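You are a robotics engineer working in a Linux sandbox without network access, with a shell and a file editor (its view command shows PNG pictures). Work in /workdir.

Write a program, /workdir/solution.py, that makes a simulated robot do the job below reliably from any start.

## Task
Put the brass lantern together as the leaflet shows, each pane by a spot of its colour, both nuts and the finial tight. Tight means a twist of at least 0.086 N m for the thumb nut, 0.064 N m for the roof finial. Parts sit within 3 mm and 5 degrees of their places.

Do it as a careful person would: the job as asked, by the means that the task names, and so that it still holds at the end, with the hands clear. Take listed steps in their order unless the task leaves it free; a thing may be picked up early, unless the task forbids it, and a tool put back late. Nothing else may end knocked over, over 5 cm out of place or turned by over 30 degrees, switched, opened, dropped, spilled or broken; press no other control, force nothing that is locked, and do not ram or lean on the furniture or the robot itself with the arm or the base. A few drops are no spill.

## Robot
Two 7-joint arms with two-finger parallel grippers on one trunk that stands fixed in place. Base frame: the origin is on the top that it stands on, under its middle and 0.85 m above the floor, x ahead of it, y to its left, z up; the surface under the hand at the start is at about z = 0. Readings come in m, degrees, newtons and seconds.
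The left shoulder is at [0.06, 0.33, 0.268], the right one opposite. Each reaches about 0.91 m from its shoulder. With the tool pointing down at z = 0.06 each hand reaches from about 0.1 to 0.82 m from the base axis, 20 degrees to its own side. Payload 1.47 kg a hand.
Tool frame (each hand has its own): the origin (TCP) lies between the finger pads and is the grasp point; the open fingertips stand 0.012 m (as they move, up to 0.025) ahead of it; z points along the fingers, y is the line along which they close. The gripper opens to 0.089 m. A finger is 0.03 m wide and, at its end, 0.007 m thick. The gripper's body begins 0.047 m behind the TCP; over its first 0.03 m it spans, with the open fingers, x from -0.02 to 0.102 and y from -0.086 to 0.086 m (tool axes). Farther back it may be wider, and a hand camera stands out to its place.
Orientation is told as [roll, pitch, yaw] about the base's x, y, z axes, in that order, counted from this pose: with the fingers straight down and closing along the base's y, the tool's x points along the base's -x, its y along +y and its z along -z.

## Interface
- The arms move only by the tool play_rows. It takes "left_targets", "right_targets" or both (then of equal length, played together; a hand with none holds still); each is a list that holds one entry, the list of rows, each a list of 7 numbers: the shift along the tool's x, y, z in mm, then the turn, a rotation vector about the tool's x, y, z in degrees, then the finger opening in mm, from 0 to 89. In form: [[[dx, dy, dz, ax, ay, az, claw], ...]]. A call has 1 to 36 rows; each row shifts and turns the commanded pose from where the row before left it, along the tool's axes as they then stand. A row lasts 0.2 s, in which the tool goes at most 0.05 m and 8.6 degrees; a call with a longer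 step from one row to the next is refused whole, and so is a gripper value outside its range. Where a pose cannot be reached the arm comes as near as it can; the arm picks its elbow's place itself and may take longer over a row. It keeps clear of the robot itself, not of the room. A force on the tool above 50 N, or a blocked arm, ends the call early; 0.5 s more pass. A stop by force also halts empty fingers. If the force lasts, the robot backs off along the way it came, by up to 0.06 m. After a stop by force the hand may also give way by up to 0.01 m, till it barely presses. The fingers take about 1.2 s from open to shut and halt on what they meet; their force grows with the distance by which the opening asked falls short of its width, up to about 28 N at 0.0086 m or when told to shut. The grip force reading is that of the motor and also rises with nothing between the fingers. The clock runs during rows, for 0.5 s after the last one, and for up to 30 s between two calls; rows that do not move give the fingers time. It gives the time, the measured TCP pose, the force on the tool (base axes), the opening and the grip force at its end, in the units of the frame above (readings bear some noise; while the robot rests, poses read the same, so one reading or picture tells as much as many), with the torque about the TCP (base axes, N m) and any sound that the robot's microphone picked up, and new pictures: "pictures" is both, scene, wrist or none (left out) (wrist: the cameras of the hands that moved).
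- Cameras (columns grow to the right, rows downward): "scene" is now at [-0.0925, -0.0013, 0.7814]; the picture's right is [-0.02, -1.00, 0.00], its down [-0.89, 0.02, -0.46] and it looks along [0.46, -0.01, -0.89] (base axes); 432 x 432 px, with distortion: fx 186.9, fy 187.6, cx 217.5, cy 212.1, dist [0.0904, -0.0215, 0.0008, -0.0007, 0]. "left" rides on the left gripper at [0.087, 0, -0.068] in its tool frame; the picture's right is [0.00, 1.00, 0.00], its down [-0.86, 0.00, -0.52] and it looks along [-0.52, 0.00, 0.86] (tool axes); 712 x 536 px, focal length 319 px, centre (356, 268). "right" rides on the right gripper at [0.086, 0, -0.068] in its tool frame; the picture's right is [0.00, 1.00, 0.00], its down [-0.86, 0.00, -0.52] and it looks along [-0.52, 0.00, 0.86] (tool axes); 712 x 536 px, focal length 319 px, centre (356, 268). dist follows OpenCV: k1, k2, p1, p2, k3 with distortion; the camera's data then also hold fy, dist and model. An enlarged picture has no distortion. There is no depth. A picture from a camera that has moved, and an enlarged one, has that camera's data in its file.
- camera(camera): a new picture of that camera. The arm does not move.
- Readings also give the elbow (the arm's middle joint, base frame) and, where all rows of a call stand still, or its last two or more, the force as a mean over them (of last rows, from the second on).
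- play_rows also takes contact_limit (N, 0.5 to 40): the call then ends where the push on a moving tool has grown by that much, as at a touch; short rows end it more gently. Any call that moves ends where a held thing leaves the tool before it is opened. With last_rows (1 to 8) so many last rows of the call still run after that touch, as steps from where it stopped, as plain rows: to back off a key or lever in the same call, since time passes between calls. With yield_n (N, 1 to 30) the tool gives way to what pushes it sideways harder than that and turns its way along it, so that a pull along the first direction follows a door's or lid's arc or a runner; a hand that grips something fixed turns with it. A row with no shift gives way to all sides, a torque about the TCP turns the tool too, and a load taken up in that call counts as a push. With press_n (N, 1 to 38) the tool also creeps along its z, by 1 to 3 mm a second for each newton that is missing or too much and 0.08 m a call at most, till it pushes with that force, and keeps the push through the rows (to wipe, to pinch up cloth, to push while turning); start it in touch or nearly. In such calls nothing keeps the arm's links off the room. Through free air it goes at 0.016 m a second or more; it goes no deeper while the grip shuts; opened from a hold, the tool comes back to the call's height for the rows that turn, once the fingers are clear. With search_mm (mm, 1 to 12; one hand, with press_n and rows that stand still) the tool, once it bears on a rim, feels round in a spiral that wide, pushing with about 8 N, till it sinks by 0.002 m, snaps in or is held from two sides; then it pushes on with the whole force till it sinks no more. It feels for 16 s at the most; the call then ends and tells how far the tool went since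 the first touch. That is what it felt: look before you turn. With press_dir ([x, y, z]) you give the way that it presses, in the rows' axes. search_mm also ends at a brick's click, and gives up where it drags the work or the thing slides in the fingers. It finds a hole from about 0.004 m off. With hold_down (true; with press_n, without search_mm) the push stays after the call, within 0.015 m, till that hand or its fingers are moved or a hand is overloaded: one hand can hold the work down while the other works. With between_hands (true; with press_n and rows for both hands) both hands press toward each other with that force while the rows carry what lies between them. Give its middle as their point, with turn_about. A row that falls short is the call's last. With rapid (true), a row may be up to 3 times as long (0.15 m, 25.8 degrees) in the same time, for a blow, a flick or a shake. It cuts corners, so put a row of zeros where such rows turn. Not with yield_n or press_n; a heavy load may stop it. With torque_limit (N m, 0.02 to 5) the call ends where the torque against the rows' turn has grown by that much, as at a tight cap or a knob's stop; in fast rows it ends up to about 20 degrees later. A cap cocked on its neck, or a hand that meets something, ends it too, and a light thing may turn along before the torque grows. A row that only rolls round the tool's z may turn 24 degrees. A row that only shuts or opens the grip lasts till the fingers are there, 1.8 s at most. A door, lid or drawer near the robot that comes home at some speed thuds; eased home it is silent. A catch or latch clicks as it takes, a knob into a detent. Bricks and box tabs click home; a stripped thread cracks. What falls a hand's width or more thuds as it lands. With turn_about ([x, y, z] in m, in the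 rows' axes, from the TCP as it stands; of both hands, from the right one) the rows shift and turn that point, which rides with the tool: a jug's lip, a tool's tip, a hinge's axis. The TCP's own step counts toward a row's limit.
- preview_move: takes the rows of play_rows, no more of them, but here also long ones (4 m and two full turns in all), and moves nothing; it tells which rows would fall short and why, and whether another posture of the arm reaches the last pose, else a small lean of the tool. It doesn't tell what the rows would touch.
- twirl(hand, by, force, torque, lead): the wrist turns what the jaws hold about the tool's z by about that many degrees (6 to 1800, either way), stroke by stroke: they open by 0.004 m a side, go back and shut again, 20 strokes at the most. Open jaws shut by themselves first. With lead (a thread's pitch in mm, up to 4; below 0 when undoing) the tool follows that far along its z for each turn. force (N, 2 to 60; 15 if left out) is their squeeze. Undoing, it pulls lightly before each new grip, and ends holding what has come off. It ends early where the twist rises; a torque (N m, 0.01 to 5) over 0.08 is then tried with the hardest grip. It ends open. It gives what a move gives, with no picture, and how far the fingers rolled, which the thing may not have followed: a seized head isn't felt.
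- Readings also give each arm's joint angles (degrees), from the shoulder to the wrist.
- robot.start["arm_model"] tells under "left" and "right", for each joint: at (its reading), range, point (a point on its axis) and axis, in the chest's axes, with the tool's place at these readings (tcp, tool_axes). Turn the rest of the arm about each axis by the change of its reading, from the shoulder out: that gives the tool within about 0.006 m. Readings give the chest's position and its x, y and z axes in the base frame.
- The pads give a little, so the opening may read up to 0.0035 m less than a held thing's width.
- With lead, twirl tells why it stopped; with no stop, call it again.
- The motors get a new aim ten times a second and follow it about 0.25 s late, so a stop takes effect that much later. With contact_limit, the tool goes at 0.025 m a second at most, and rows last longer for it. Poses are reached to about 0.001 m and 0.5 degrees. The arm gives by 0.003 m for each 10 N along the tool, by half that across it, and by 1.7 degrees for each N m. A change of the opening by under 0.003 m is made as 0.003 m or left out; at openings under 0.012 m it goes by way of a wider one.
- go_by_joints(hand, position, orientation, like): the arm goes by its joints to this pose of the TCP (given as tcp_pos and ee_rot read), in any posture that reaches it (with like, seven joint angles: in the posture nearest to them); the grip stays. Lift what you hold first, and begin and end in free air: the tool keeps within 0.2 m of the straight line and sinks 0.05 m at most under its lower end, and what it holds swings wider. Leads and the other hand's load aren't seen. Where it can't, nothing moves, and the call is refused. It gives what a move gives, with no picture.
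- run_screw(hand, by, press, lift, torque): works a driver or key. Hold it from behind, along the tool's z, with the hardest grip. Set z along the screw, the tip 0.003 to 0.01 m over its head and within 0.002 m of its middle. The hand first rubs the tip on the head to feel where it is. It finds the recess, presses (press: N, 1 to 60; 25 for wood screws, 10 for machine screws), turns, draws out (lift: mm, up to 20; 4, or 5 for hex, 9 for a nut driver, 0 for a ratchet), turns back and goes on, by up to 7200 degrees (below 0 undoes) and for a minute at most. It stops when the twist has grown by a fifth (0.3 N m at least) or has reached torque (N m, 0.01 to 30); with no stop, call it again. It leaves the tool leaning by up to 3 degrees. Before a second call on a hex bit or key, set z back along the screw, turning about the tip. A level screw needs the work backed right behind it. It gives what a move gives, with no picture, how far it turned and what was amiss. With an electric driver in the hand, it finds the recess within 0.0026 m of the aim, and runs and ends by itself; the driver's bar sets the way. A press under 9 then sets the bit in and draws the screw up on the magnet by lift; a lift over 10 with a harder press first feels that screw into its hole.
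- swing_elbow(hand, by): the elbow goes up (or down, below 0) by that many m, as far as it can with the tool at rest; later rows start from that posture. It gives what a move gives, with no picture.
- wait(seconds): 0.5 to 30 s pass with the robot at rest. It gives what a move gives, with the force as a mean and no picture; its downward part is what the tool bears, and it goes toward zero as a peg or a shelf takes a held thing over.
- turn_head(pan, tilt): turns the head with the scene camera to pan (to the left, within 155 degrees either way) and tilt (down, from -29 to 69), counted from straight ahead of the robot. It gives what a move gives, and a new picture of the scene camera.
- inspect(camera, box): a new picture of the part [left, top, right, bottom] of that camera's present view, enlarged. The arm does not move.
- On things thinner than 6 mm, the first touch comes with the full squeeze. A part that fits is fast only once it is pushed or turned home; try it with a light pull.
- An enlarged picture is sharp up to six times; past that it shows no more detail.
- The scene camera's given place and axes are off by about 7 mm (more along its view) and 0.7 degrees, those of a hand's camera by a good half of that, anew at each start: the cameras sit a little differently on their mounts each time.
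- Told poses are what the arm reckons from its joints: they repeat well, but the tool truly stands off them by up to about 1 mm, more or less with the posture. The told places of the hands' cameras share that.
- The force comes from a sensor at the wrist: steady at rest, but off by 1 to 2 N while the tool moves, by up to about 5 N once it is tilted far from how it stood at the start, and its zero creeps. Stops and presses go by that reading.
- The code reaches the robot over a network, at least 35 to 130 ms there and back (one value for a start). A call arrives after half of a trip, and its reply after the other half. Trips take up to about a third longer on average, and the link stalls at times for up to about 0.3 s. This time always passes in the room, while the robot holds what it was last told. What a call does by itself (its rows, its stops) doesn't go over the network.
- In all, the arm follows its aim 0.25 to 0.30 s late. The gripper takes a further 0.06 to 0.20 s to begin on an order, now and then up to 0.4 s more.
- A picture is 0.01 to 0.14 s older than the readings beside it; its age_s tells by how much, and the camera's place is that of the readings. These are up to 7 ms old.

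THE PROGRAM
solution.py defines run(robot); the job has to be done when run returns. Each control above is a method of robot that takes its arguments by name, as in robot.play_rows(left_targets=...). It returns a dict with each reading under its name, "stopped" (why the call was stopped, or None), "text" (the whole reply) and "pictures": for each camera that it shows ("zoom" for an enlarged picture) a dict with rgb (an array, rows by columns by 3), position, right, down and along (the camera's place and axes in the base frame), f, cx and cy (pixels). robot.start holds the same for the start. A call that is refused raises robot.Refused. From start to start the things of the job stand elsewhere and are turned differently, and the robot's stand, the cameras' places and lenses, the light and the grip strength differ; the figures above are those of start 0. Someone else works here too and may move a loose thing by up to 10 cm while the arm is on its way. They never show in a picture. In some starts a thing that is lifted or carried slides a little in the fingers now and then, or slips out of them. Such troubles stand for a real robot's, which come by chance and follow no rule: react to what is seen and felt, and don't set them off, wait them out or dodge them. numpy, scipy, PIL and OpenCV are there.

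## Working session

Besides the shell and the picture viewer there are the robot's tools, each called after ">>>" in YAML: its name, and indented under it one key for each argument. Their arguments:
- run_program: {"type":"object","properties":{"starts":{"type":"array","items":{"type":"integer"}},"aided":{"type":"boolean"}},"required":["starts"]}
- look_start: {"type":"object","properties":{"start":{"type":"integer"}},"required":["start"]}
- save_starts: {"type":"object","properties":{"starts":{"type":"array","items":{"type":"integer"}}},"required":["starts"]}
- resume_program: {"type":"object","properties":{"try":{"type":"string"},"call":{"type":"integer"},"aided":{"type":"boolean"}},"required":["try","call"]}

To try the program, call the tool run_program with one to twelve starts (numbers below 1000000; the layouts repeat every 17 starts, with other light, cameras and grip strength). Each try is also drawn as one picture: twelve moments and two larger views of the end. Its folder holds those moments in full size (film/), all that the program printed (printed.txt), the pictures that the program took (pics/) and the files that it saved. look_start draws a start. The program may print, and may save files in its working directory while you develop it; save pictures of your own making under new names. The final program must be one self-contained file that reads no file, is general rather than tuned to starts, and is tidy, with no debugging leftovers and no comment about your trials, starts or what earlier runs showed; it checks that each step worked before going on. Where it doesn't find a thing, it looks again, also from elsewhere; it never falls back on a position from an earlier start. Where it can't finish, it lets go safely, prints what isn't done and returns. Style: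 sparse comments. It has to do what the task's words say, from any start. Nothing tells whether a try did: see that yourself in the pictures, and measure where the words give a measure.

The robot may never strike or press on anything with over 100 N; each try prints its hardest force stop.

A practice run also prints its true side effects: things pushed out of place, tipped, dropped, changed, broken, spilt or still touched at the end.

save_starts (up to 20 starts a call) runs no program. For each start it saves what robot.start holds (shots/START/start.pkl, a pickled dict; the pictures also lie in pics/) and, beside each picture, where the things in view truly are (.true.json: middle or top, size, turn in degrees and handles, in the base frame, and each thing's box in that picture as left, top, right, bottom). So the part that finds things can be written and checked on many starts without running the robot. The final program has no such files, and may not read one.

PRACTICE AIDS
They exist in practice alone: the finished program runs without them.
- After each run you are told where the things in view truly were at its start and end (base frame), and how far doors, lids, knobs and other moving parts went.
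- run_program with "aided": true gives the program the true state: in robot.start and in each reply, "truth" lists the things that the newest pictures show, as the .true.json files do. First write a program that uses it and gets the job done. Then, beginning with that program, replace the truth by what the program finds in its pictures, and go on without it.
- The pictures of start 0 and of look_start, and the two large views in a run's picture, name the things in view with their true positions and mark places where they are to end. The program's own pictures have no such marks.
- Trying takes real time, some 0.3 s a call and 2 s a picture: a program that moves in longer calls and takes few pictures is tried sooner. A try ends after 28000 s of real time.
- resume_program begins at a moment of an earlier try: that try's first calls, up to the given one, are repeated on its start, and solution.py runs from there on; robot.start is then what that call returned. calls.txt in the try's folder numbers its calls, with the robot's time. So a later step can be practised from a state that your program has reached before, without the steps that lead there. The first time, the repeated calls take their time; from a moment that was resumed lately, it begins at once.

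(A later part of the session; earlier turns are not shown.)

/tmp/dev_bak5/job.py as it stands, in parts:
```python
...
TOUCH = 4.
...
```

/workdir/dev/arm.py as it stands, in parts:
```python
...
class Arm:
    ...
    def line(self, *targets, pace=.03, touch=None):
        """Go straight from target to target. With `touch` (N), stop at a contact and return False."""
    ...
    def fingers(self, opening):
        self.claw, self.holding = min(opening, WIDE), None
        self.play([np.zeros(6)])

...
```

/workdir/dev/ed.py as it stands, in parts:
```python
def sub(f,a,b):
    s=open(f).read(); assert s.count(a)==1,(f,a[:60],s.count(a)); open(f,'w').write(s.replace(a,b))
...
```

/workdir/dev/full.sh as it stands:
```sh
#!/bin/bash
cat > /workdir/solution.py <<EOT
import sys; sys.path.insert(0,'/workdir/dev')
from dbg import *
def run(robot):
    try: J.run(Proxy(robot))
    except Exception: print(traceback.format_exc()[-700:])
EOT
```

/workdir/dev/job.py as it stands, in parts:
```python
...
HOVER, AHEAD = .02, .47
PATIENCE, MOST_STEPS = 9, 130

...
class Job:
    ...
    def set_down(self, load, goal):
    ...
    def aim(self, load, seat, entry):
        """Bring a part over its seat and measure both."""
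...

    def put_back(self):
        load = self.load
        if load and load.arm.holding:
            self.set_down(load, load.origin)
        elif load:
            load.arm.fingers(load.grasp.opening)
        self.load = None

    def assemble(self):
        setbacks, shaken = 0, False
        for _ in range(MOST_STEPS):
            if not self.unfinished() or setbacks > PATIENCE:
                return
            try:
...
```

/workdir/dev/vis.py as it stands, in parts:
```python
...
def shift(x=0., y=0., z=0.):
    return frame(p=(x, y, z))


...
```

```bash
cd /workdir/dev; cat arm.py; cat dbg.py
```

```text
from find import *

# ---------------------------------------------------------------- the arms

SHUT = 0.
WIDE = 89 * MM
PAD, LINK = 16 * MM, .05
TOUCH = 4.


class Setback(Exception):
    """A step did not go as planned."""


class OutOfReach(Setback):
    """The arm could not do what was asked of it."""


def told(reply, words):
    return words in (reply['stopped'] or '')


def fingertip(width):
    """How far the fingertips stand ahead of the TCP."""
    return np.sqrt(.055 ** 2 - (width / 2 - .0089) ** 2) - .03


def hand_blocks(width):
    """Blocks that hold one half of the hand, each as (low, high) corners in the tool frame."""
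    y, z = width / 2, fingertip(width)
    return np.array([[(-PAD, y, z - .04), (PAD, y + .0065, z)],
                     [(-.009, y, z - .04), (.009, y + .0135, z - .009)],
                     [(-.012, y - .002, z - .06), (.012, y + .022, z - .036)],
                     [(-.012, y - .002, z - .07), (.012, y + .036, z - .048)],
                     [(-.015, 0, z - .1), (.015, .056 + .34 * width, z - .06)],
                     [(-.028, 0, -.08), (.028, .05, -.047)],
                     [(-.039, 0, -.2), (.039, .05, -.07)],
                     [(-.06, 0, -.13), (0, .02, -.086)],
                     [(0, 0, -.11), (.11, .022, -.06)]])


@functools.cache
def hand_shape(width_mm, blocks=9):
    halves = hand_blocks(width_mm * MM)[:blocks].transpose(0, 2, 1) / MM
    return Shape(*(box(x, ys, z) for x, y, z in halves for ys in (y, -y[::-1])))


class Arm:
    def __init__(self, robot, name):
        self.robot, self.name, self.side = robot, name, 1 if name == 'left' else -1
        model = robot.start['arm_model'][name]
        chest = frame(np.transpose(robot.start['chest axes']), robot.start['chest position'])
        self.zero, self.limits = np.radians(model['at']), np.radians(model['range']).T + [[.07], [-.07]]
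        self.points, self.axes = apply(chest, model['point']), unit(model['axis']) @ chest[:3, :3].T
        self.home = chest @ frame(Rotation.from_matrix(np.transpose(model['tool_axes'])).as_matrix(), model['tcp'])
        self.shoulder = self.points[1]
        self.rest = frame(tool_axes(160 * self.side), self.shoulder + [-.12, .45 * self.side, .2])
        _, points, axes = self.forward(self.solve(self.rest))
        idle = np.vstack([np.linspace(points[1] * [1, 1, 0], points[1], 12), np.linspace(points[1], points[2], 12),
                          points[1] + np.outer([-.055, .055], axes[1])])
        self.others = cKDTree(np.vstack([idle * [1, -1, 1], np.linspace([-.07, 0, 0], [-.11, 0, .8], 20)]))
        self.mount, self.white = np.eye(4), None
        self.aim, self.claw, self.holding = np.eye(4), WIDE, None
        self.read(robot.start)
        self.camera = inv(self.pose) @ camera_pose(robot.start['pictures'][name])

    def forward(self, joints):
        """Tool pose, and a point and the direction of each joint's axis."""
        R, t, points, axes = np.eye(3), np.zeros(3), [], []
        turns = Rotation.from_rotvec(self.axes * (joints - self.zero)[:, None]).as_matrix()
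        for step, point, axis in zip(turns, self.points, self.axes):
            points.append(R @ point + t)
            axes.append(R @ axis)
            R, t = R @ step, t + R @ (point - step @ point)
        return frame(R, t) @ self.home, np.array(points), np.array(axes)

    def solve(self, T, seed=None):
        """Joint angles that reach T with the elbow up, or None."""
        if seed is None:
            azimuth = heading(T[:3, 3] - .2 * T[:3, 2] - self.shoulder)
            level = align(T[:3, 2], -UP) @ T[:3, 0]
            seed = np.radians([-self.side * azimuth, -20, 0, 120, 0, 70, wrap(self.side * (heading(level) - azimuth))])
        joints = seed.copy()
        for _ in range(60):
            P, points, axes = self.forward(joints)
            error = np.r_[(T - P)[:3, 3], .3 * Rotation.from_matrix(T[:3, :3] @ P[:3, :3].T).as_rotvec()]
            J = np.vstack([np.cross(axes, P[:3, 3] - points).T, .3 * axes.T])
            inverse = J.T @ np.linalg.inv(J @ J.T + 1e-4 * np.eye(6))
            step = inverse @ error - (np.eye(7) - inverse @ J) @ (joints * [0, 0, .5, 0, .15, 0, 0])
            joints += step * min(1, .3 / np.abs(step).max())
            joints[:6] = joints[:6].clip(*self.limits[:, :6])
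            if np.abs(step).max() < .003:
                break
        joints[6] = np.radians(wrap(np.degrees(joints[6])))
        return joints if np.linalg.norm(error) < MM and abs(joints[6]) < self.limits[1, 6] else None

    def links(self, joints):
        """Middles of the spheres that hold the wrist and the forearm."""
        T, points, axes = self.forward(joints)
        wrist, elbow = points[5], points[3]
        line = [apply(T, [0, 0, -.16]), points[6], wrist, wrist - axes[4] * (axes[4] @ (wrist - elbow)), elbow]
        return np.vstack([*(np.linspace(a, b, 8) for a, b in zip(line, line[1:])), wrist + np.outer([-.05, .05], axes[5])])

    def room(self, T, joints):
        """The gap left to the robot's own body, to the other arm at rest and to the ends of the elbow and the wrist."""
        hand = apply(T, hand_shape(60).points)
        own = np.linalg.norm(np.c_[(hand - self.shoulder)[:, :2], np.maximum(.2 - hand[:, 2], 0)], axis=1)
        return min(self.others.query(self.links(joints))[0].min() - LINK - .11, self.others.query(hand)[0].min() - .1,
                   own.min() - .08, (joints[3] - .7) / 10, (3.05 - joints[3]) / 8,
                   (self.limits[1, 6] - .1 - abs(joints[6])) / 5)

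    def way_up(self, T, joints, height, margin=-.015):
        """Pose and joints to which the hand can rise from T, straight up or else back along its fingers; or None."""
        for way in (UP, -T[:3, 2]):
            if way[2] > .72:
                P = shift(*way * max(height - T[2, 3], 0) / way[2]) @ T
                high = self.solve(P, joints)
                if high is not None and abs(high[6] - joints[6]) < 1 and self.room(P, high) > margin:
                    return P, high

    def read(self, reply):
        roll, pitch, yaw = reply[self.name + '_ee_rot']
        self.pose = frame(tool_axes(yaw, pitch, roll), reply[self.name + '_tcp_pos'])
        self.width, self.joints = reply[self.name + '_width'], np.radians(reply[self.name + '_joint angles'])
        self.force = np.array(reply[self.name + '_ft_force'])
        if reply['stopped'] or not near(self.aim, self.pose, 1.5 * MM, 1):
            self.aim = self.pose
        if self.holding and (self.width < max(self.holding - 8 * MM, .4 * MM) or told(reply, 'left the tool')):
            self.holding = None
            raise Setback('the part slipped out of the fingers')
        return reply

    def call(self, control, **arguments):
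        try:
            return self.read(getattr(self.robot, control)(**arguments))
        except self.robot.Refused as refusal:
            self.aim = self.pose
            raise OutOfReach(str(refusal))

    def play(self, steps, **options):
        rows = [[*(step[:3] / MM), *np.degrees(step[3:]), self.claw / MM] for step in steps]
        return self.call('play_rows', **{self.name + '_targets': [np.array(rows).tolist()]}, **options)

    def line(self, *targets, pace=.03, touch=None):
        """Go straight from target to target. With `touch` (N), stop at a contact and return False."""
        poses = [self.aim]
        for T in targets:
            start, whole = poses[-1], untwist(inv(poses[-1]) @ T)
            count = int(max(np.linalg.norm(whole[:3]) / pace, np.degrees(np.linalg.norm(whole[3:])) / 7) + .99)
            poses += [start @ twist(whole * (k + 1) / count) for k in range(count)]
        for k in range(0, len(poses) - 1, 36):
            part = poses[k:k + 37]
            self.aim = part[-1]
            reply = self.play([untwist(inv(a) @ b) for a, b in zip(part, part[1:])],
                              **({'contact_limit': touch} if touch else {}))
            if reply['stopped'] and touch:
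                return False
            if reply['stopped']:
                raise Setback(reply['stopped'])
            if not near(self.pose, part[-1], 6 * MM):
                log('short', [v for k, v in reply.items() if 'out of reach' in k], np.degrees(self.joints), self.pose[:3, 3])
                raise OutOfReach('the arm fell short')
        return True

    def rise(self, height):
        """Go up to this height; where the arm can't go straight, make for the middle of its range meanwhile."""
        top = self.way_up(self.aim, self.joints, height)
        for _ in range(6):
            left, inward = height - self.aim[2, 3], self.shoulder + [.27, -.15 * self.side, 0] - self.aim[:3, 3]
            if left < 5 * MM:
                return
            with contextlib.suppress(OutOfReach):
                if top:
                    self.line(top[0])
                else:
                    self.line(shift(*unit(inward[:2]) * left / 2, left) @ self.aim, pace=.005, touch=TOUCH)
            top = None
        raise OutOfReach('the hand cannot get clear')

    def jump(self, T, joints):
        self.aim = T
        angles = Rotation.from_matrix(T[:3, :3] @ DOWN).as_euler('xyz', degrees=True)
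        reply = self.call('go_by_joints', hand=self.name, position=T[:3, 3].tolist(), orientation=angles.tolist(),
                          like=np.degrees(joints).tolist())
        if reply['stopped']:
            raise Setback(reply['stopped'])

    def fingers(self, opening):
        self.claw, self.holding = min(opening, WIDE), None
        self.play([np.zeros(6)])

    def view(self, box):
        picture = self.robot.inspect(camera=self.name, box=box)['pictures']['zoom']
        view = View(picture, self.mount, [(hand_shape(round(self.width / MM), 6), self.pose)])
        if self.white is None:
            self.white = white_of(view)
        view.masks = paints(view, self.white)
        return view

    def zoom(self, points, margin=12 * MM):
        """An enlarged picture of the place where these points are."""
        camera = self.robot.start['pictures'][self.name]
        p = apply(inv(self.pose @ self.camera @ self.mount), points)
        centre, depth = np.array([camera['cx'], camera['cy']]), p[:, 2:].clip(.03)
        low, high = ((p[:, :2] - margin) / depth).min(0), ((p[:, :2] + margin) / depth).max(0)
        half = centre * np.clip(((high - low) / 2 * camera['f'] / centre).max(), 1 / 6, 1)
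        middle = ((low + high) / 2 * camera['f'] + centre).clip(half, 2 * centre - half)
        return self.view(np.r_[middle - half, middle + half].round().astype(int).tolist())
"""dev harness: logging, overlays, state saving for resume"""
import os; os.environ['OMP_NUM_THREADS']='1'
import sys,time,pickle,builtins,traceback
import numpy as np, cv2
cv2.setNumThreads(1)
np.set_printoptions(precision=4,suppress=True,linewidth=200)
ST=dict(n=0,calls=0,t=0)
def fmt(a):
    if isinstance(a,(float,np.floating)): return '%.4g'%a
    if isinstance(a,np.ndarray): return '['+' '.join('%.4f'%x if np.abs(a).max()<1 and len(a)<4 else '%.1f'%x for x in a.ravel())+']'
    if isinstance(a,list): return '['+' '.join(fmt(x) for x in a)+']'
    return str(a)
def note(*a):
    with open('log.txt','a') as f: print(*a,file=f)
def pack(v): return dict(rgb=cv2.imencode('.png',v.rgb)[1],told=v.told,pose=v.pose,f=v.f,centre=v.centre,white=v.white,hand=v.hand)
def log(*a,show=None,views=None):
    tag=''
    if a==('SAVE',): return save(JOB[0])
    if views: return pickle.dump(dict(views=[pack(v) for v in views]),open('views%04d.pkl'%ST['calls'],'wb'))
    if show:
        from vis import apply
        view,shape,T=show; im=(255*(view.rgb/255.)**.8).astype(np.uint8); p,_=view.outline(shape,T,500)
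        for x,y in view.project(apply(T,p)): cv2.circle(im,(int(round(x)),int(round(y))),0 if len(p)>300 else 1,(0,255,255),-1)
        pickle.dump(dict(views=[pack(view)],T=T,what=a[:2],before=ST.get('before')),open('o%03d.pkl'%(ST['n']+1),'wb'))
        ST['n']+=1; tag='#%d'%ST['n']; cv2.imwrite('o%03d.jpg'%ST['n'],im[...,::-1],[1,88])
    note('%d/%.0f'%(ST['calls'],ST['t']),*map(fmt,a),tag)
builtins.log=log
class Proxy:
    def __init__(s,r): s._r=r; s.start=r.start; s.Refused=r.Refused
    def __getattr__(s,n):
        f=getattr(s._r,n)
        def g(**k):
            ST['calls']+=1; r=f(**k); ST['t']=r.get('t',ST['t'])
            if r.get('stopped') and n!='twirl' and 'changed by as much as was asked' not in r['stopped']: log('  stop',n,r['stopped'][:150].replace('the force on the tool changed by as much as was asked; the commanded pose now lies on the row','TOUCH|').split('|')[0])
            for key in r:
                if 'sound' in key or 'heard' in key: log('  sound',r[key])
            return r
        return g
import job as J
J.print=lambda *a:(print(ST["calls"],a[0][:110]),note(ST["calls"],*a)) if len(a)==1 and isinstance(a[0],str) else print(*a)
_view=J.Arm.view
def view(self,box):
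    v=_view(self,box); v.white=self.white; v.hand=(round(self.width*1000),self.pose); return v
J.Arm.view=view
def load_views(f):
    out=[]
    D=pickle.load(open(f,'rb'))
    for d in D['views'] if isinstance(D,dict) else D:
        if d['rgb'].ndim<3: d['rgb']=cv2.imdecode(d['rgb'],1)
        T=d['told']; v=J.View(dict(rgb=d['rgb'],right=T[:3,0],down=T[:3,1],along=T[:3,2],position=T[:3,3],f=d['f'],cx=d['centre'][0]+.5,cy=d['centre'][1]+.5),blockers=[(J.hand_shape(d['hand'][0],6),d['hand'][1])])
        v.pose=d['pose']; v.masks=J.paints(v,d["white"]); v.white=d["white"]; v.hand=d["hand"]; out.append(v)
    return out
_zoom=J.Arm.zoom
def zoom(self,*a):
    ST['before']=[(p.kind.name,p.pose,p.seat) for p in JOB[0].parts]; return _zoom(self,*a)
J.Arm.zoom=zoom
JOB=[None]; _init=J.Job.__init__
def init(self,r): _init(self,r); JOB[0]=self
J.Job.__init__=init
KINDS=[J.BASE,J.ROOF,J.CROWN,*J.SMALL]
def save(job):
    d=dict(ST=dict(ST),start=job.arms[0].robot.start,job={k:v for k,v in job.__dict__.items() if k not in('arms','parts','base','busy','shunned','load','lookouts','intent')},busy=job.arms.index(job.busy) if job.busy else None,
      parts=[{k:v for k,v in p.__dict__.items() if k!='kind'} for p in job.parts],arms=[{k:v for k,v in a.__dict__.items() if k!='robot'} for a in job.arms])
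    pickle.dump(d,open('state%04d.pkl'%ST['calls'],'wb')); note('S%d'%ST['calls'])
def load(robot,f):
    d=pickle.load(open(f,'rb')); ST.update(d['ST']); now=robot.start; robot.start=d['start']; job=J.Job(robot); job.__dict__.update(d["job"])
    for p,x in zip(job.parts,d['parts']):
        p.__dict__.update(x)
    if 'rack' not in x:
        import glob
        first=d if 'states/' in f else pickle.load(open(sorted(glob.glob(os.path.dirname(f)+'/state*.pkl'))[0],'rb'))
        for p,x in zip(job.parts,first['parts']):
            if x['pose'] is not None and J.racked(p.kind,x['pose']): p.rack=x['pose']
    for a,x in zip(job.arms,d['arms']): a.__dict__.update(x)
    job.busy=None if d['busy'] is None else job.arms[d['busy']]
    return job

CHAOS={}
_pick=J.Job.pick
def pick(self,arm,part,grasp,views=()):
    load=_pick(self,arm,part,grasp,views); todo=CHAOS.get(part.kind.name.split()[-1])
    if todo and (h:=todo.pop(0)):
        h,dx,dy=(*np.atleast_1d(h),0,0)[:3]
        arm.line(J.shift(z=h-J.LIFT)@arm.aim); arm.line(J.shift(dx,dy,0)@arm.aim); log('CHAOS drop',part.kind.name,h)
        arm.claw=grasp.width+.012; arm.play([np.zeros(6)]*4); arm.claw=0; arm.play([np.zeros(6)]*2)
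    return load
J.Job.pick=pick
def start_no(): return int(os.getcwd().split('start')[-1])
```

```bash
cd /workdir/dev; cat plan.py; cat parts.py
```

```text
from arm import *

# ---------------------------------------------------------------- planning

STANDOFF, LIFT = .045, .02
CLUTTER = .085
RELEASE = 7 * MM
FAR_LIMIT = .125
SLOPES = -50, -30, -15, 0, 10, 15, 20, 30, 35, 45, 55, 70
ROLLS = 0, -12, 12, -24, 24, -35, 35
SLACKS = (6, 0), (3.5, 2)


class Grasp:
    """A tool pose in a part's frame; one that can stand the part up leans to its top by `slope` degrees."""

    def __init__(self, pose, width, cost=0., slack=7, slope=None, roll=0):
        self.pose, self.width, self.cost, self.opening = pose, width, cost, width + 2 * slack * MM
        self.slack, self.slope, self.roll = slack, slope, roll


@functools.cache
def top_grasps(kind):
    if kind is CROWN:
        places = [side(k) @ shift(PANE_CIRCLE) @ spin(a) for k in range(6) for a in (90, -90)]
    elif kind is BASE:
        places = [corner(k) @ spin(a) for k in (0, 3) for a in (90, -90)]
    else:
        places = [spin(a) for a in range(0, 360, 180 if kind.flat else 15)]
    back = shift(z=-fingertip(kind.width - 2 * MM))
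    return [Grasp(P @ shift(z=kind.tip + PAD * np.sin(np.radians(abs(tilt)))) @ frame(turn([0, 1, 0], tilt) @ DOWN) @ back,
                  kind.width, cost + abs(tilt) / 10, slack)
            for P in places for tilt in (0, 10, -10, 16, -16, 25, -25, 33, -33) if abs(tilt) <= kind.tilt
            for slack, cost in ((7, 0), (3.5, 2))]


def deepest(T, pose, pads, board):
    """A grasp pushed on along the fingers as far as the ground allows."""
    corners = apply(pose @ T, pads)
    return T @ shift(z=min(((corners[:, 2] - board.level(corners, MM)).min() - 1.5 * MM) / -(pose @ T)[2, 2], .012))


def side_grasps(kind, pose, board):
    """Grasps across a round part at this pose, which has its x axis as high as can be."""
    grasps, reach = [], fingertip(kind.width)
    line, rolls = np.outer(np.arange(*kind.band, MM), UP), ROLLS if abs(pose[2, 2]) < .98 else range(0, 360, 30)
    for slope, roll, (slack, extra) in itertools.product(SLOPES, rolls, SLACKS):
        R = turn(UP, roll) @ turn([0, 1, 0], -90 - slope)
        if (pose[:3, :3] @ R)[2, 2] > -.72:
            continue
        pads = np.vstack([hand_shape(round(kind.width / MM + 2 * gap), 2).points for gap in (0, slack)])
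        lean, options = turn([0, 1, 0], -lean_for(kind, slope)) @ turn(UP, -roll), []
        for along in np.arange(-.01, kind.height + .02, MM):
            T = deepest(frame(R, (0, 0, along)) @ shift(z=-reach), pose, pads, board)
            x, _, z = apply(inv(T), line).T
            touched = line[(np.abs(x) < PAD - MM) & (z < reach - 1.5 * MM), 2]
            if len(touched) > 5:
                stands = (apply(T, pads) @ lean[2]).min() > (kind.shape.points @ lean[2]).min() + 2.5 * MM
                stands = stands and slope + kind.lean > 30
                options.append((not stands, abs(touched.mean() - kind.band.mean()) / .01 + 8 / len(touched), along, T))
        extra += 6 * abs(pose[2, :3] @ R[:, 1])
        for lies, cost, _, T in [min(options), options[0], options[-1]] if options else []:
            grasps += [Grasp(T @ spin(flip), kind.width, cost + extra, slack,
                             None if lies or flip and slope < 50 else slope, roll) for flip in (0, 180)]
    return grasps


def end_grasps(kind, pose, board):
    """Grasps from end to end of a lying part, for places that leave no room beside it."""
    grasps, reach = [], fingertip(kind.height)
    for roll, aside, skew, (slack, extra) in itertools.product(ROLLS[:5], (0, -8, 8, -13, 13), (0, -10, 10), SLACKS):
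        pads = np.vstack([hand_shape(round(kind.height / MM + 2 * gap), 2).points for gap in (0, slack)])
        T = frame(turn(UP, roll) @ turn([0, 1, 0], -90), kind.middle) @ spin(90 + skew) @ shift(aside * MM, 0, -reach)
        T = deepest(T, pose, pads, board)
        if kind is not CANDLE and apply(inv(T), kind.middle)[2] < reach - 3 * MM:
            cost = 2 + extra + (abs(roll) + abs(aside) + abs(skew)) / 10
            grasps += [Grasp(T @ spin(flip), kind.height, cost, slack, None, roll) for flip in (0, 180)]
    return grasps


def pane_turns(kind):
    """The four ways in which a pane fills the same place."""
    return [flip @ spin(a) for flip in (np.eye(4), upended(kind)) for a in (0, 180)]


def edge_grasps(kind, slopes, heights, depths):
    """Grasps of a pane by its long edges, with a corner of the pads at these heights and depths behind its face (mm)."""
    width = 2 * PANE_HALF
    return [Grasp(spin(90) @ shift(kind.width / 2 - depth * MM, 0, height * MM) @ frame(turn([0, 1, 0], -90 - slope))
                  @ shift(-PAD, 0, -fingertip(width)) @ spin(flip), width, 5 / depth + height / 30 - 2 + extra, slack)
            for slope, height, depth, flip, (slack, extra) in itertools.product(slopes, heights, depths, (0, 180), SLACKS)]


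@functools.cache
def pane_grasps(kind):
    """Grasps of a fallen pane: by its long edges, or by its faces at a corner."""
    grasps = edge_grasps(kind, range(0, 91, 15), (58, 84), (2.4, 3.1, 7, 11))
    grasps += [Grasp(shift(PANE_HALF - .011, 0, kind.height - .011) @ frame(turn([0, 1, 0], -90 - slope))
                     @ shift(z=.01 - fingertip(kind.width)) @ spin(flip), kind.width, extra, slack)
               for slope, flip, (slack, extra) in itertools.product((30, 45, 60), (0, 180), SLACKS)]
    return [Grasp(S @ g.pose, g.width, g.cost, g.slack) for g in grasps for S in pane_turns(kind)]


def lean_for(kind, slope):
    """Tilt at which a part held from the side is set down, so that the hand stays clear of the ground."""
    return np.clip(35 - slope, 0, kind.lean)


def clearance(T, width, points):
    """Least gap between the points and the hand on its way along its z axis to T."""
    p = apply(inv(T), points)
    p = p[(np.abs(p[:, :2]) < .19).all(1) & (p[:, 2] < .1)]
    p[:, 1] = np.abs(p[:, 1])
    low, high = hand_blocks(width).transpose(1, 0, 2)
    low[:, 2], high[0, 2] = -1, high[0, 2] - 4 * MM
    p, low, high = (a.astype(np.float32).T for a in (p, low, high))
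    gaps = np.maximum(low[..., None] - p[:, None], p[:, None] - high[..., None]).clip(0)
    return np.sqrt((gaps ** 2).sum(0).min(initial=1))


Choice = collections.namedtuple('Choice', 'cost arm grasp index goal')


class Planner:
    """Finds an arm, a grasp and a goal for one part, clear of the obstacle points."""

    def __init__(self, arms, board, obstacles, shunned, hang=0.):
        self.arms, self.board, self.obstacles, self.shunned = arms, board, obstacles, shunned
        self.height = obstacles[:, 2].max() + .055 + max(hang, .035)
        self.tree = cKDTree(obstacles)
        self.feet = np.vstack([np.linspace(arm.shoulder * [1, 1, 0], arm.shoulder, 14) for arm in arms])
        self.known = {}

    def beyond(self, points):
        """How far points reach past the board's far edge and past its ends, where the counter is crowded."""
        x, y, _ = apply(inv(self.board.pose), points).T
        return x - self.board.half[0], np.abs(y) - self.board.half[1]

    def trespass(self, points, margin):
        """Cost of having points near or past the board's far edge, below the tops of the things there."""
        return max((self.beyond(points)[0] - np.interp(points[:, 2], [.2, .26], [0, .09])).max() + margin, 0) / .012

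    def hand_cost(self, T, width, opening):
        key = (T[:3] + 1e-6).round(4).tobytes(), opening
            corners = np.vstack([apply(T, hand_shape(round(w / MM)).points) for w in (width, opening)])
            cost, (far, aside) = np.inf, self.beyond(corners)
            if (corners[:, 2] - self.board.level(corners, 0)).min() > .5 * MM and far.max() < FAR_LIMIT:
                close = self.obstacles[self.tree.query_ball_point(apply(T, [.02, 0, -.06]), .17)]
                gap = min(clearance(T, opening, close), clearance(T, opening, self.feet) - .06)
                if gap > 1.5 * MM:
                    cost = (4 * max(1 - gap / .015, 0) ** 2
                            + max(self.trespass(corners - back * T[:3, 2], .01) for back in (0, STANDOFF))
                            + np.minimum(aside - .08, CLUTTER - corners[:, 2]).clip(0).max() / .01)
            self.known[key] = cost

    def room(self, arm, T, joints):
        links = arm.links(joints)
        far, aside = self.beyond(links)
        gaps = [links[:, 2] - np.interp(aside, [0, .05], [BOARD_TOP, CLUTTER]), self.tree.query(links)[0],
                np.interp(links[:, 2], [.17, .27], [.065, FAR_LIMIT]) - far]
        return min(min(map(np.min, gaps)) - LINK, arm.room(T, joints))

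    def reach(self, arm, T):
        """Cost of having this arm at T, and the step by which it rises from there."""
        key = (T[:3] + 1e-6).round(4).tobytes(), arm
            self.known[key], back = (np.inf, None), T @ shift(z=-STANDOFF)
            low = arm.solve(T)
            if low is not None and self.room(arm, T, low) > 0 and (middle := arm.solve(back, low)) is not None:
                postures = [(T, low), (back, middle)]
                postures += [arm.way_up(P, joints, self.height, 0) for P, joints in postures]
                if all(postures) and (gap := min(self.room(arm, *posture) for posture in postures)) > 0:
                    cost = (3 * max(1 - gap / .03, 0) + ((np.linalg.norm((T[:3, 3] - arm.shoulder)[:2]) - .38) / .2) ** 2
                            + self.trespass(arm.links(middle)[8:], LINK) + low[4] ** 2 / 2
                            + 300 * max(low[3] - 2.97, 0) + 3 * max(abs(low[6]) - 2.5, 0)
                            + sum(4 for other, P in self.shunned if other is arm and near(P, T, .02, 20)))
                    self.known[key] = cost, (postures[2][0] - T)[:3, 3]

    def goal(self, arm, grasp, goals, limit=np.inf):
        """Cost and index of the cheapest of the (cost, pose of the part) goals."""
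        choice = None
        for index, (cost, pose) in enumerate(goals):
            T = pose @ grasp.pose
            if cost < limit:
                cost += self.hand_cost(T, grasp.width, grasp.width + RELEASE)
            if cost < limit:
                cost += self.reach(arm, T)[0]
            if cost < limit:
                limit, choice = cost, index
        return limit, choice

    def pick(self, part, grasps, goals, busy, least=np.inf):
        """The cheapest choice of an arm, a grasp and one of goals(grasp) that costs less than `least`, or None."""
        cloud, order = part.cloud[::4] + [0, 0, LIFT], itertools.count()
        picks = [(grasp.cost + self.hand_cost(part.pose @ grasp.pose, grasp.width, grasp.opening) + .5 * (arm is not busy),
                  next(order), arm, grasp, False) for grasp in grasps for arm in self.arms]
        heapq.heapify(picks)
        choice = None
        while picks and picks[0][0] + 1.5 < least:
            cost, _, arm, grasp, reached = heapq.heappop(picks)
            if not reached:
                more, step = self.reach(arm, part.pose @ grasp.pose)
                if more < np.inf and min(self.tree.query(cloud + step * share, distance_upper_bound=.01)[0].min()
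                                         for share in np.linspace(.07, 1, 12)) > 4 * MM:
                    heapq.heappush(picks, (cost + more, next(order), arm, grasp, True))
                continue
            rest, index = self.goal(arm, grasp, goals(grasp), least - cost)
            if index is not None:
                least = cost + rest
                choice = Choice(least, arm, grasp, index, goals(grasp)[index][1])
        return choice

    def access(self, T, width):
        """Cost of taking a part with the hand at T."""
        return self.hand_cost(T, width, width + .012) + min(self.reach(arm, T)[0] for arm in self.arms)

    def spots(self, origin, reserved, room=.035, count=14):
        """Free places on the board as (cost, point), the roomy and near ones first."""
        x, y = (np.arange(.03 - half, half - .029, .01) for half in self.board.half)
        points = apply(self.board.pose, [(a, b, BOARD_TOP) for a in x for b in y])
        taken = np.vstack([self.obstacles[self.obstacles[:, 2] > BOARD_TOP + MM], *reserved])
        free = cKDTree(taken[:, :2]).query(points[:, :2])[0]
        cost = np.linalg.norm(points - origin, axis=1) / .3 + 3 * np.maximum(1 - (free - room) / .04, 0)
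        cost += np.where(free > room, 0, np.inf) + np.maximum(.05 - self.board.inside(points), 0) / .02
        found = []
        while len(found) < count and cost.min() < np.inf:
            found.append((cost.min(), points[cost.argmin()]))
            cost[np.linalg.norm(points - found[-1][1], axis=1) < .03] = np.inf
        return found
from vis import *

# ---------------------------------------------------------------- the kit

BOARD_TOP = 12 * MM
ROD_CIRCLE, PANE_CIRCLE, SPOT_CIRCLE = 66 * MM, 57.2 * MM, 37 * MM
FLOOR, CROWN_SEAT, ROOF_SEAT, SHORT_ROD_TOP, ROD_TOP = 16 * MM, 91 * MM, 99 * MM, 104 * MM, 126 * MM
ROOF_PLATE, NECK_TOP, STUD_TOP = 14.3 * MM, 64.3 * MM, 74.6 * MM
PANE_HALF, RACK_TOP = 22 * MM, 14 * MM
PITCH, THREAD = 1., 6 * MM
COLOURS = ('red', 'green', 'blue')


def corner(k):
    return spin(60 * k) @ shift(ROD_CIRCLE)


def side(k):
    return spin(60 * k + 30)


def base_solids():
    solids = [lathe([(81, 0), (81, 4.8)], 6), lathe([(78.2, 4.8), (78.2, 16)], 6),
              lathe([(22, 16), (22, 21.5), (19, 21.5), (17.8, 20.3), (17.8, 16.1)], 24)]
    for k in range(6):
        tip = [(2.85, 124.4), (2, 125.6)] if k % 3 == 0 else [(2.85, 100.5), (1, 103.9)]
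        solids.append(placed(lathe([(2.85, 16), *tip], 10), corner(k)))
        solids += [placed(box(x, (-22.1, 22.1), (16, 21.7)), side(k)) for x in ((49.2, 53.4), (61.4, 65.4))]
        solids.append(placed(circle(8.85, 16), side(k) @ shift(SPOT_CIRCLE)))
    return solids


def crown_solids():
    boss = lathe([(3.9, 0), (9.5, 0), (9.5, 8), (3.9, 8), (3.9, .1)], 14)
    bars = [box(x, (-27, 27), (0, 8)) for x in ((46.5, 52.5), (61.7, 67.7))]
    return [placed(boss, corner(k)) for k in range(6)] + [placed(bar, side(k)) for k in range(6) for bar in bars]


def roof_solids():
    dome = [(38 * np.cos(t), 14.3 + 35.6 * np.sin(t)) for t in np.linspace(0, 1.28, 6)]
    return [lathe([(76.6, 0), (76.6, 11.3)], 6), lathe([(78, 11.3), (78, 14.3)], 6), lathe(dome, 24),
            lathe([(11, 48.4), (11, 64.3)]), lathe([(2.9, 64.3), (2.9, 73.4), (1.7, 74.6)], 10),
            *(placed(circle(4.1, 14.3), corner(k)) for k in (0, 3))]


def pane_solids():
    rings = [box((-x, x), (-y, y), [z])[0] for x, y, z in ((20.8, .8, 0), (22, 2, 2.7), (22, 2, 90.3), (20.8, .8, 93))]
    lines = [(-20, 2.7), (20, 2.7), (20, 90.3), (-20, 90.3)], [(0, 22.5), (12.3, 46.5), (0, 70.5), (-12.3, 46.5)]
    return [(np.vstack(rings), lathe([(1, 0)] * 4, 4)[1]),
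            *((np.array([(x, y, z) for x, z in line]) * MM, []) for line in lines for y in (-2, 2))]


def rests(elevations, step, sweep=360):
    """Orientations in which to look for a part: its axis at these elevations, turned about the vertical."""
    return [turn(UP, yaw) @ turn([1, 0, 0], 90 - up) for up in elevations for yaw in range(0, sweep, step)]


class Kind:
    """A type of part, with its sizes in mm.

    It is gripped across `width` within the `band` of heights above its foot; from above, the fingertips come down to
    the height `tip`, leaning by `tilt` degrees at most. It rights itself from a tilt of `lean` degrees and looks the same every `symmetry` degrees.
    """

    def __init__(self, name, solids, orientations, width=0, band=(0, 0), tip=0, tilt=0, lean=0, symmetry=0,
                 reversible=False, paint='brass'):
        self.name, self.shape, self.orientations, self.paint = name, Shape(*solids), orientations, paint
        self.width, self.band, self.tip, self.lean = width * MM, np.array(band) * MM, tip * MM, lean
        self.tilt, self.symmetry, self.reversible = tilt, symmetry, reversible
        self.height = self.shape.points[:, 2].max()
        self.radius = np.linalg.norm(self.shape.points[:, :2], axis=1).max()
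        self.middle, self.large, self.flat = np.array([0, 0, self.height / 2]), self.radius > .05, paint in COLOURS


def upended(kind):
    return shift(z=kind.height) @ frame(DOWN)


ANY_WAY = [[np.eye(3)] + rests([55], 45) + rests([0], 15) + rests([25, -25], 30)]
LEVEL = [rests([90], 6, 60)]
BASE = Kind('base', base_solids(), LEVEL, 5.7, tip=96, symmetry=180)
ROOF = Kind('roof', roof_solids(), LEVEL, 22, tip=51, symmetry=180)
CROWN = Kind('crown', crown_solids(), LEVEL, 21.2, tip=1.5, symmetry=60, reversible=True)
CUP = Kind('cup', [lathe([(17, 0), (17, 24), (13.3, 24), (11.75, 22.4), (11.75, 3.5)], 24)], ANY_WAY,
           34, (0, 24), 10, tilt=16, lean=15)
CANDLE = Kind('candle', [lathe([(11, 0), (11, 50)], 24), lathe([(.6, 50), (.6, 57)], 6)], ANY_WAY,
              22, (0, 50), 28, tilt=25, lean=3, paint='wax')
COLUMN = Kind('column', [lathe([(3.6, 8), (3.6, 1), (4.5, 0), (7.45, 0), (7.45, 5.5), (6.3, 8.6), (6.3, 29.5),
                                (7.5, 37.5), (6.3, 45.5), (6.3, 66.4), (7.45, 69.5), (7.45, 75), (4.5, 75),
                                (3.6, 74), (3.6, 67)], 16)],
              [[np.eye(3)], rests([0], 10, 180) + rests([20], 15)], 15, (33, 75), 54, tilt=25, reversible=True)
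NUT = Kind('nut', [lathe([(3, 4), (3, 0), (10.35, 0), (10.35, 16), (6.5, 21), (1.95, 26)], 24)], ANY_WAY,
           20.6, (0, 16), 6, lean=22)
FINIAL = Kind('finial', [lathe([(3.3, 4), (3.3, 0), (9, 0), (9, 12.25)], 24),
                         lathe([(9, 12.25), (14.45, 17.2), (14.45, 28.4), (5.65, 35.4)], 24),
                         lathe([(5.65, 35.4), (2, 44.7)], 24)], ANY_WAY, 28.9, (17, 28), 12, lean=6)
FALLEN = rests([0], 10, 180) + rests([60, 25], 15) + [R @ turn(UP, 90) for R in rests([0], 10, 180)]
PANES = {colour: Kind(colour + ' pane', pane_solids(), [rests([90], 10, 180), FALLEN], 4, (0, 93), 82,
                      tilt=33, symmetry=180, reversible=True, paint=colour) for colour in COLOURS}
SMALL = [*PANES.values(), COLUMN, CUP, FINIAL, NUT, CANDLE]
TORQUES = {NUT: .15, FINIAL: .12}
KIT = [BASE, ROOF, CROWN, *SMALL, *PANES.values(), *[COLUMN] * 5, NUT]
ROD_TIPS = Shape(*(placed(lathe([(2.85, 107), (2.85, 124.4), (2, 125.6)], 10), corner(k)) for k in (0, 3)))
ROOF_HOLES = Shape(*(placed(lathe([(4.1, 14.3), (4.1, 14.4)]), corner(k)) for k in (0, 3)))
STUD = Shape(lathe([(2.85, -10), (2.85, -1.3), (2, 0)], 16))
RACK = Shape(*(box((-25, 25), (y - 3, y + 3), (0, 14)) for y in (-5.5, 5.5)))
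PEG = Shape(lathe([(3, 0), (3, 6), (1, 9)], 8))
RAILS = Shape(*(box((x - 5, x + 5), (-78, 78), (-8, 0)) for x in (-27, 27)))
```

```bash
cd /workdir/dev; cp -r /workdir/dev /tmp/dev_bak8; cat ed.py; python - <<'E'
from ed import *
sub('job.py','''    def put_back(self):
        load = self.load
        if load and load.arm.holding:
            self.set_down(load, load.origin)
        elif load:
            load.arm.fingers(load.grasp.opening)
        self.load = None
''','''    def put_back(self):
        """Put what is held back where it came from, or else down by touch where the hand is."""
        load = self.load
        with contextlib.suppress(Setback):
            if load and load.arm.holding:
                self.set_down(load, load.origin)
        with contextlib.suppress(Setback):
            if load and load.arm.holding:
                load.arm.line(shift(z=-load.arm.aim[2, 3]) @ load.arm.aim, pace=.005, touch=TOUCH)
        if self.load:
            self.load = None
            load.arm.fingers(load.grasp.opening)
''')
sub('job.py','PATIENCE, MOST_STEPS = 9, 130','PATIENCE, MOST_STEPS = 30, 150')
sub('dbg.py','CHAOS={}\n','CHAOS={}\nJ.PATIENCE=10\n')
E
bash full.sh; cat ../solution.py
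```

```text
def sub(f,a,b):
    s=open(f).read(); assert s.count(a)==1,(f,a[:60],s.count(a)); open(f,'w').write(s.replace(a,b))
def between(f,a,z,b):
    s=open(f).read(); assert s.count(a)==1,(f,a[:60],s.count(a)); i=s.index(a); j=s.index(z,i) if z else len(s); open(f,'w').write(s[:i]+b+s[j:])
import sys; sys.path.insert(0,'/workdir/dev')
from dbg import *
def run(robot):
    try: J.run(Proxy(robot))
    except Exception: print(traceback.format_exc()[-700:])
```

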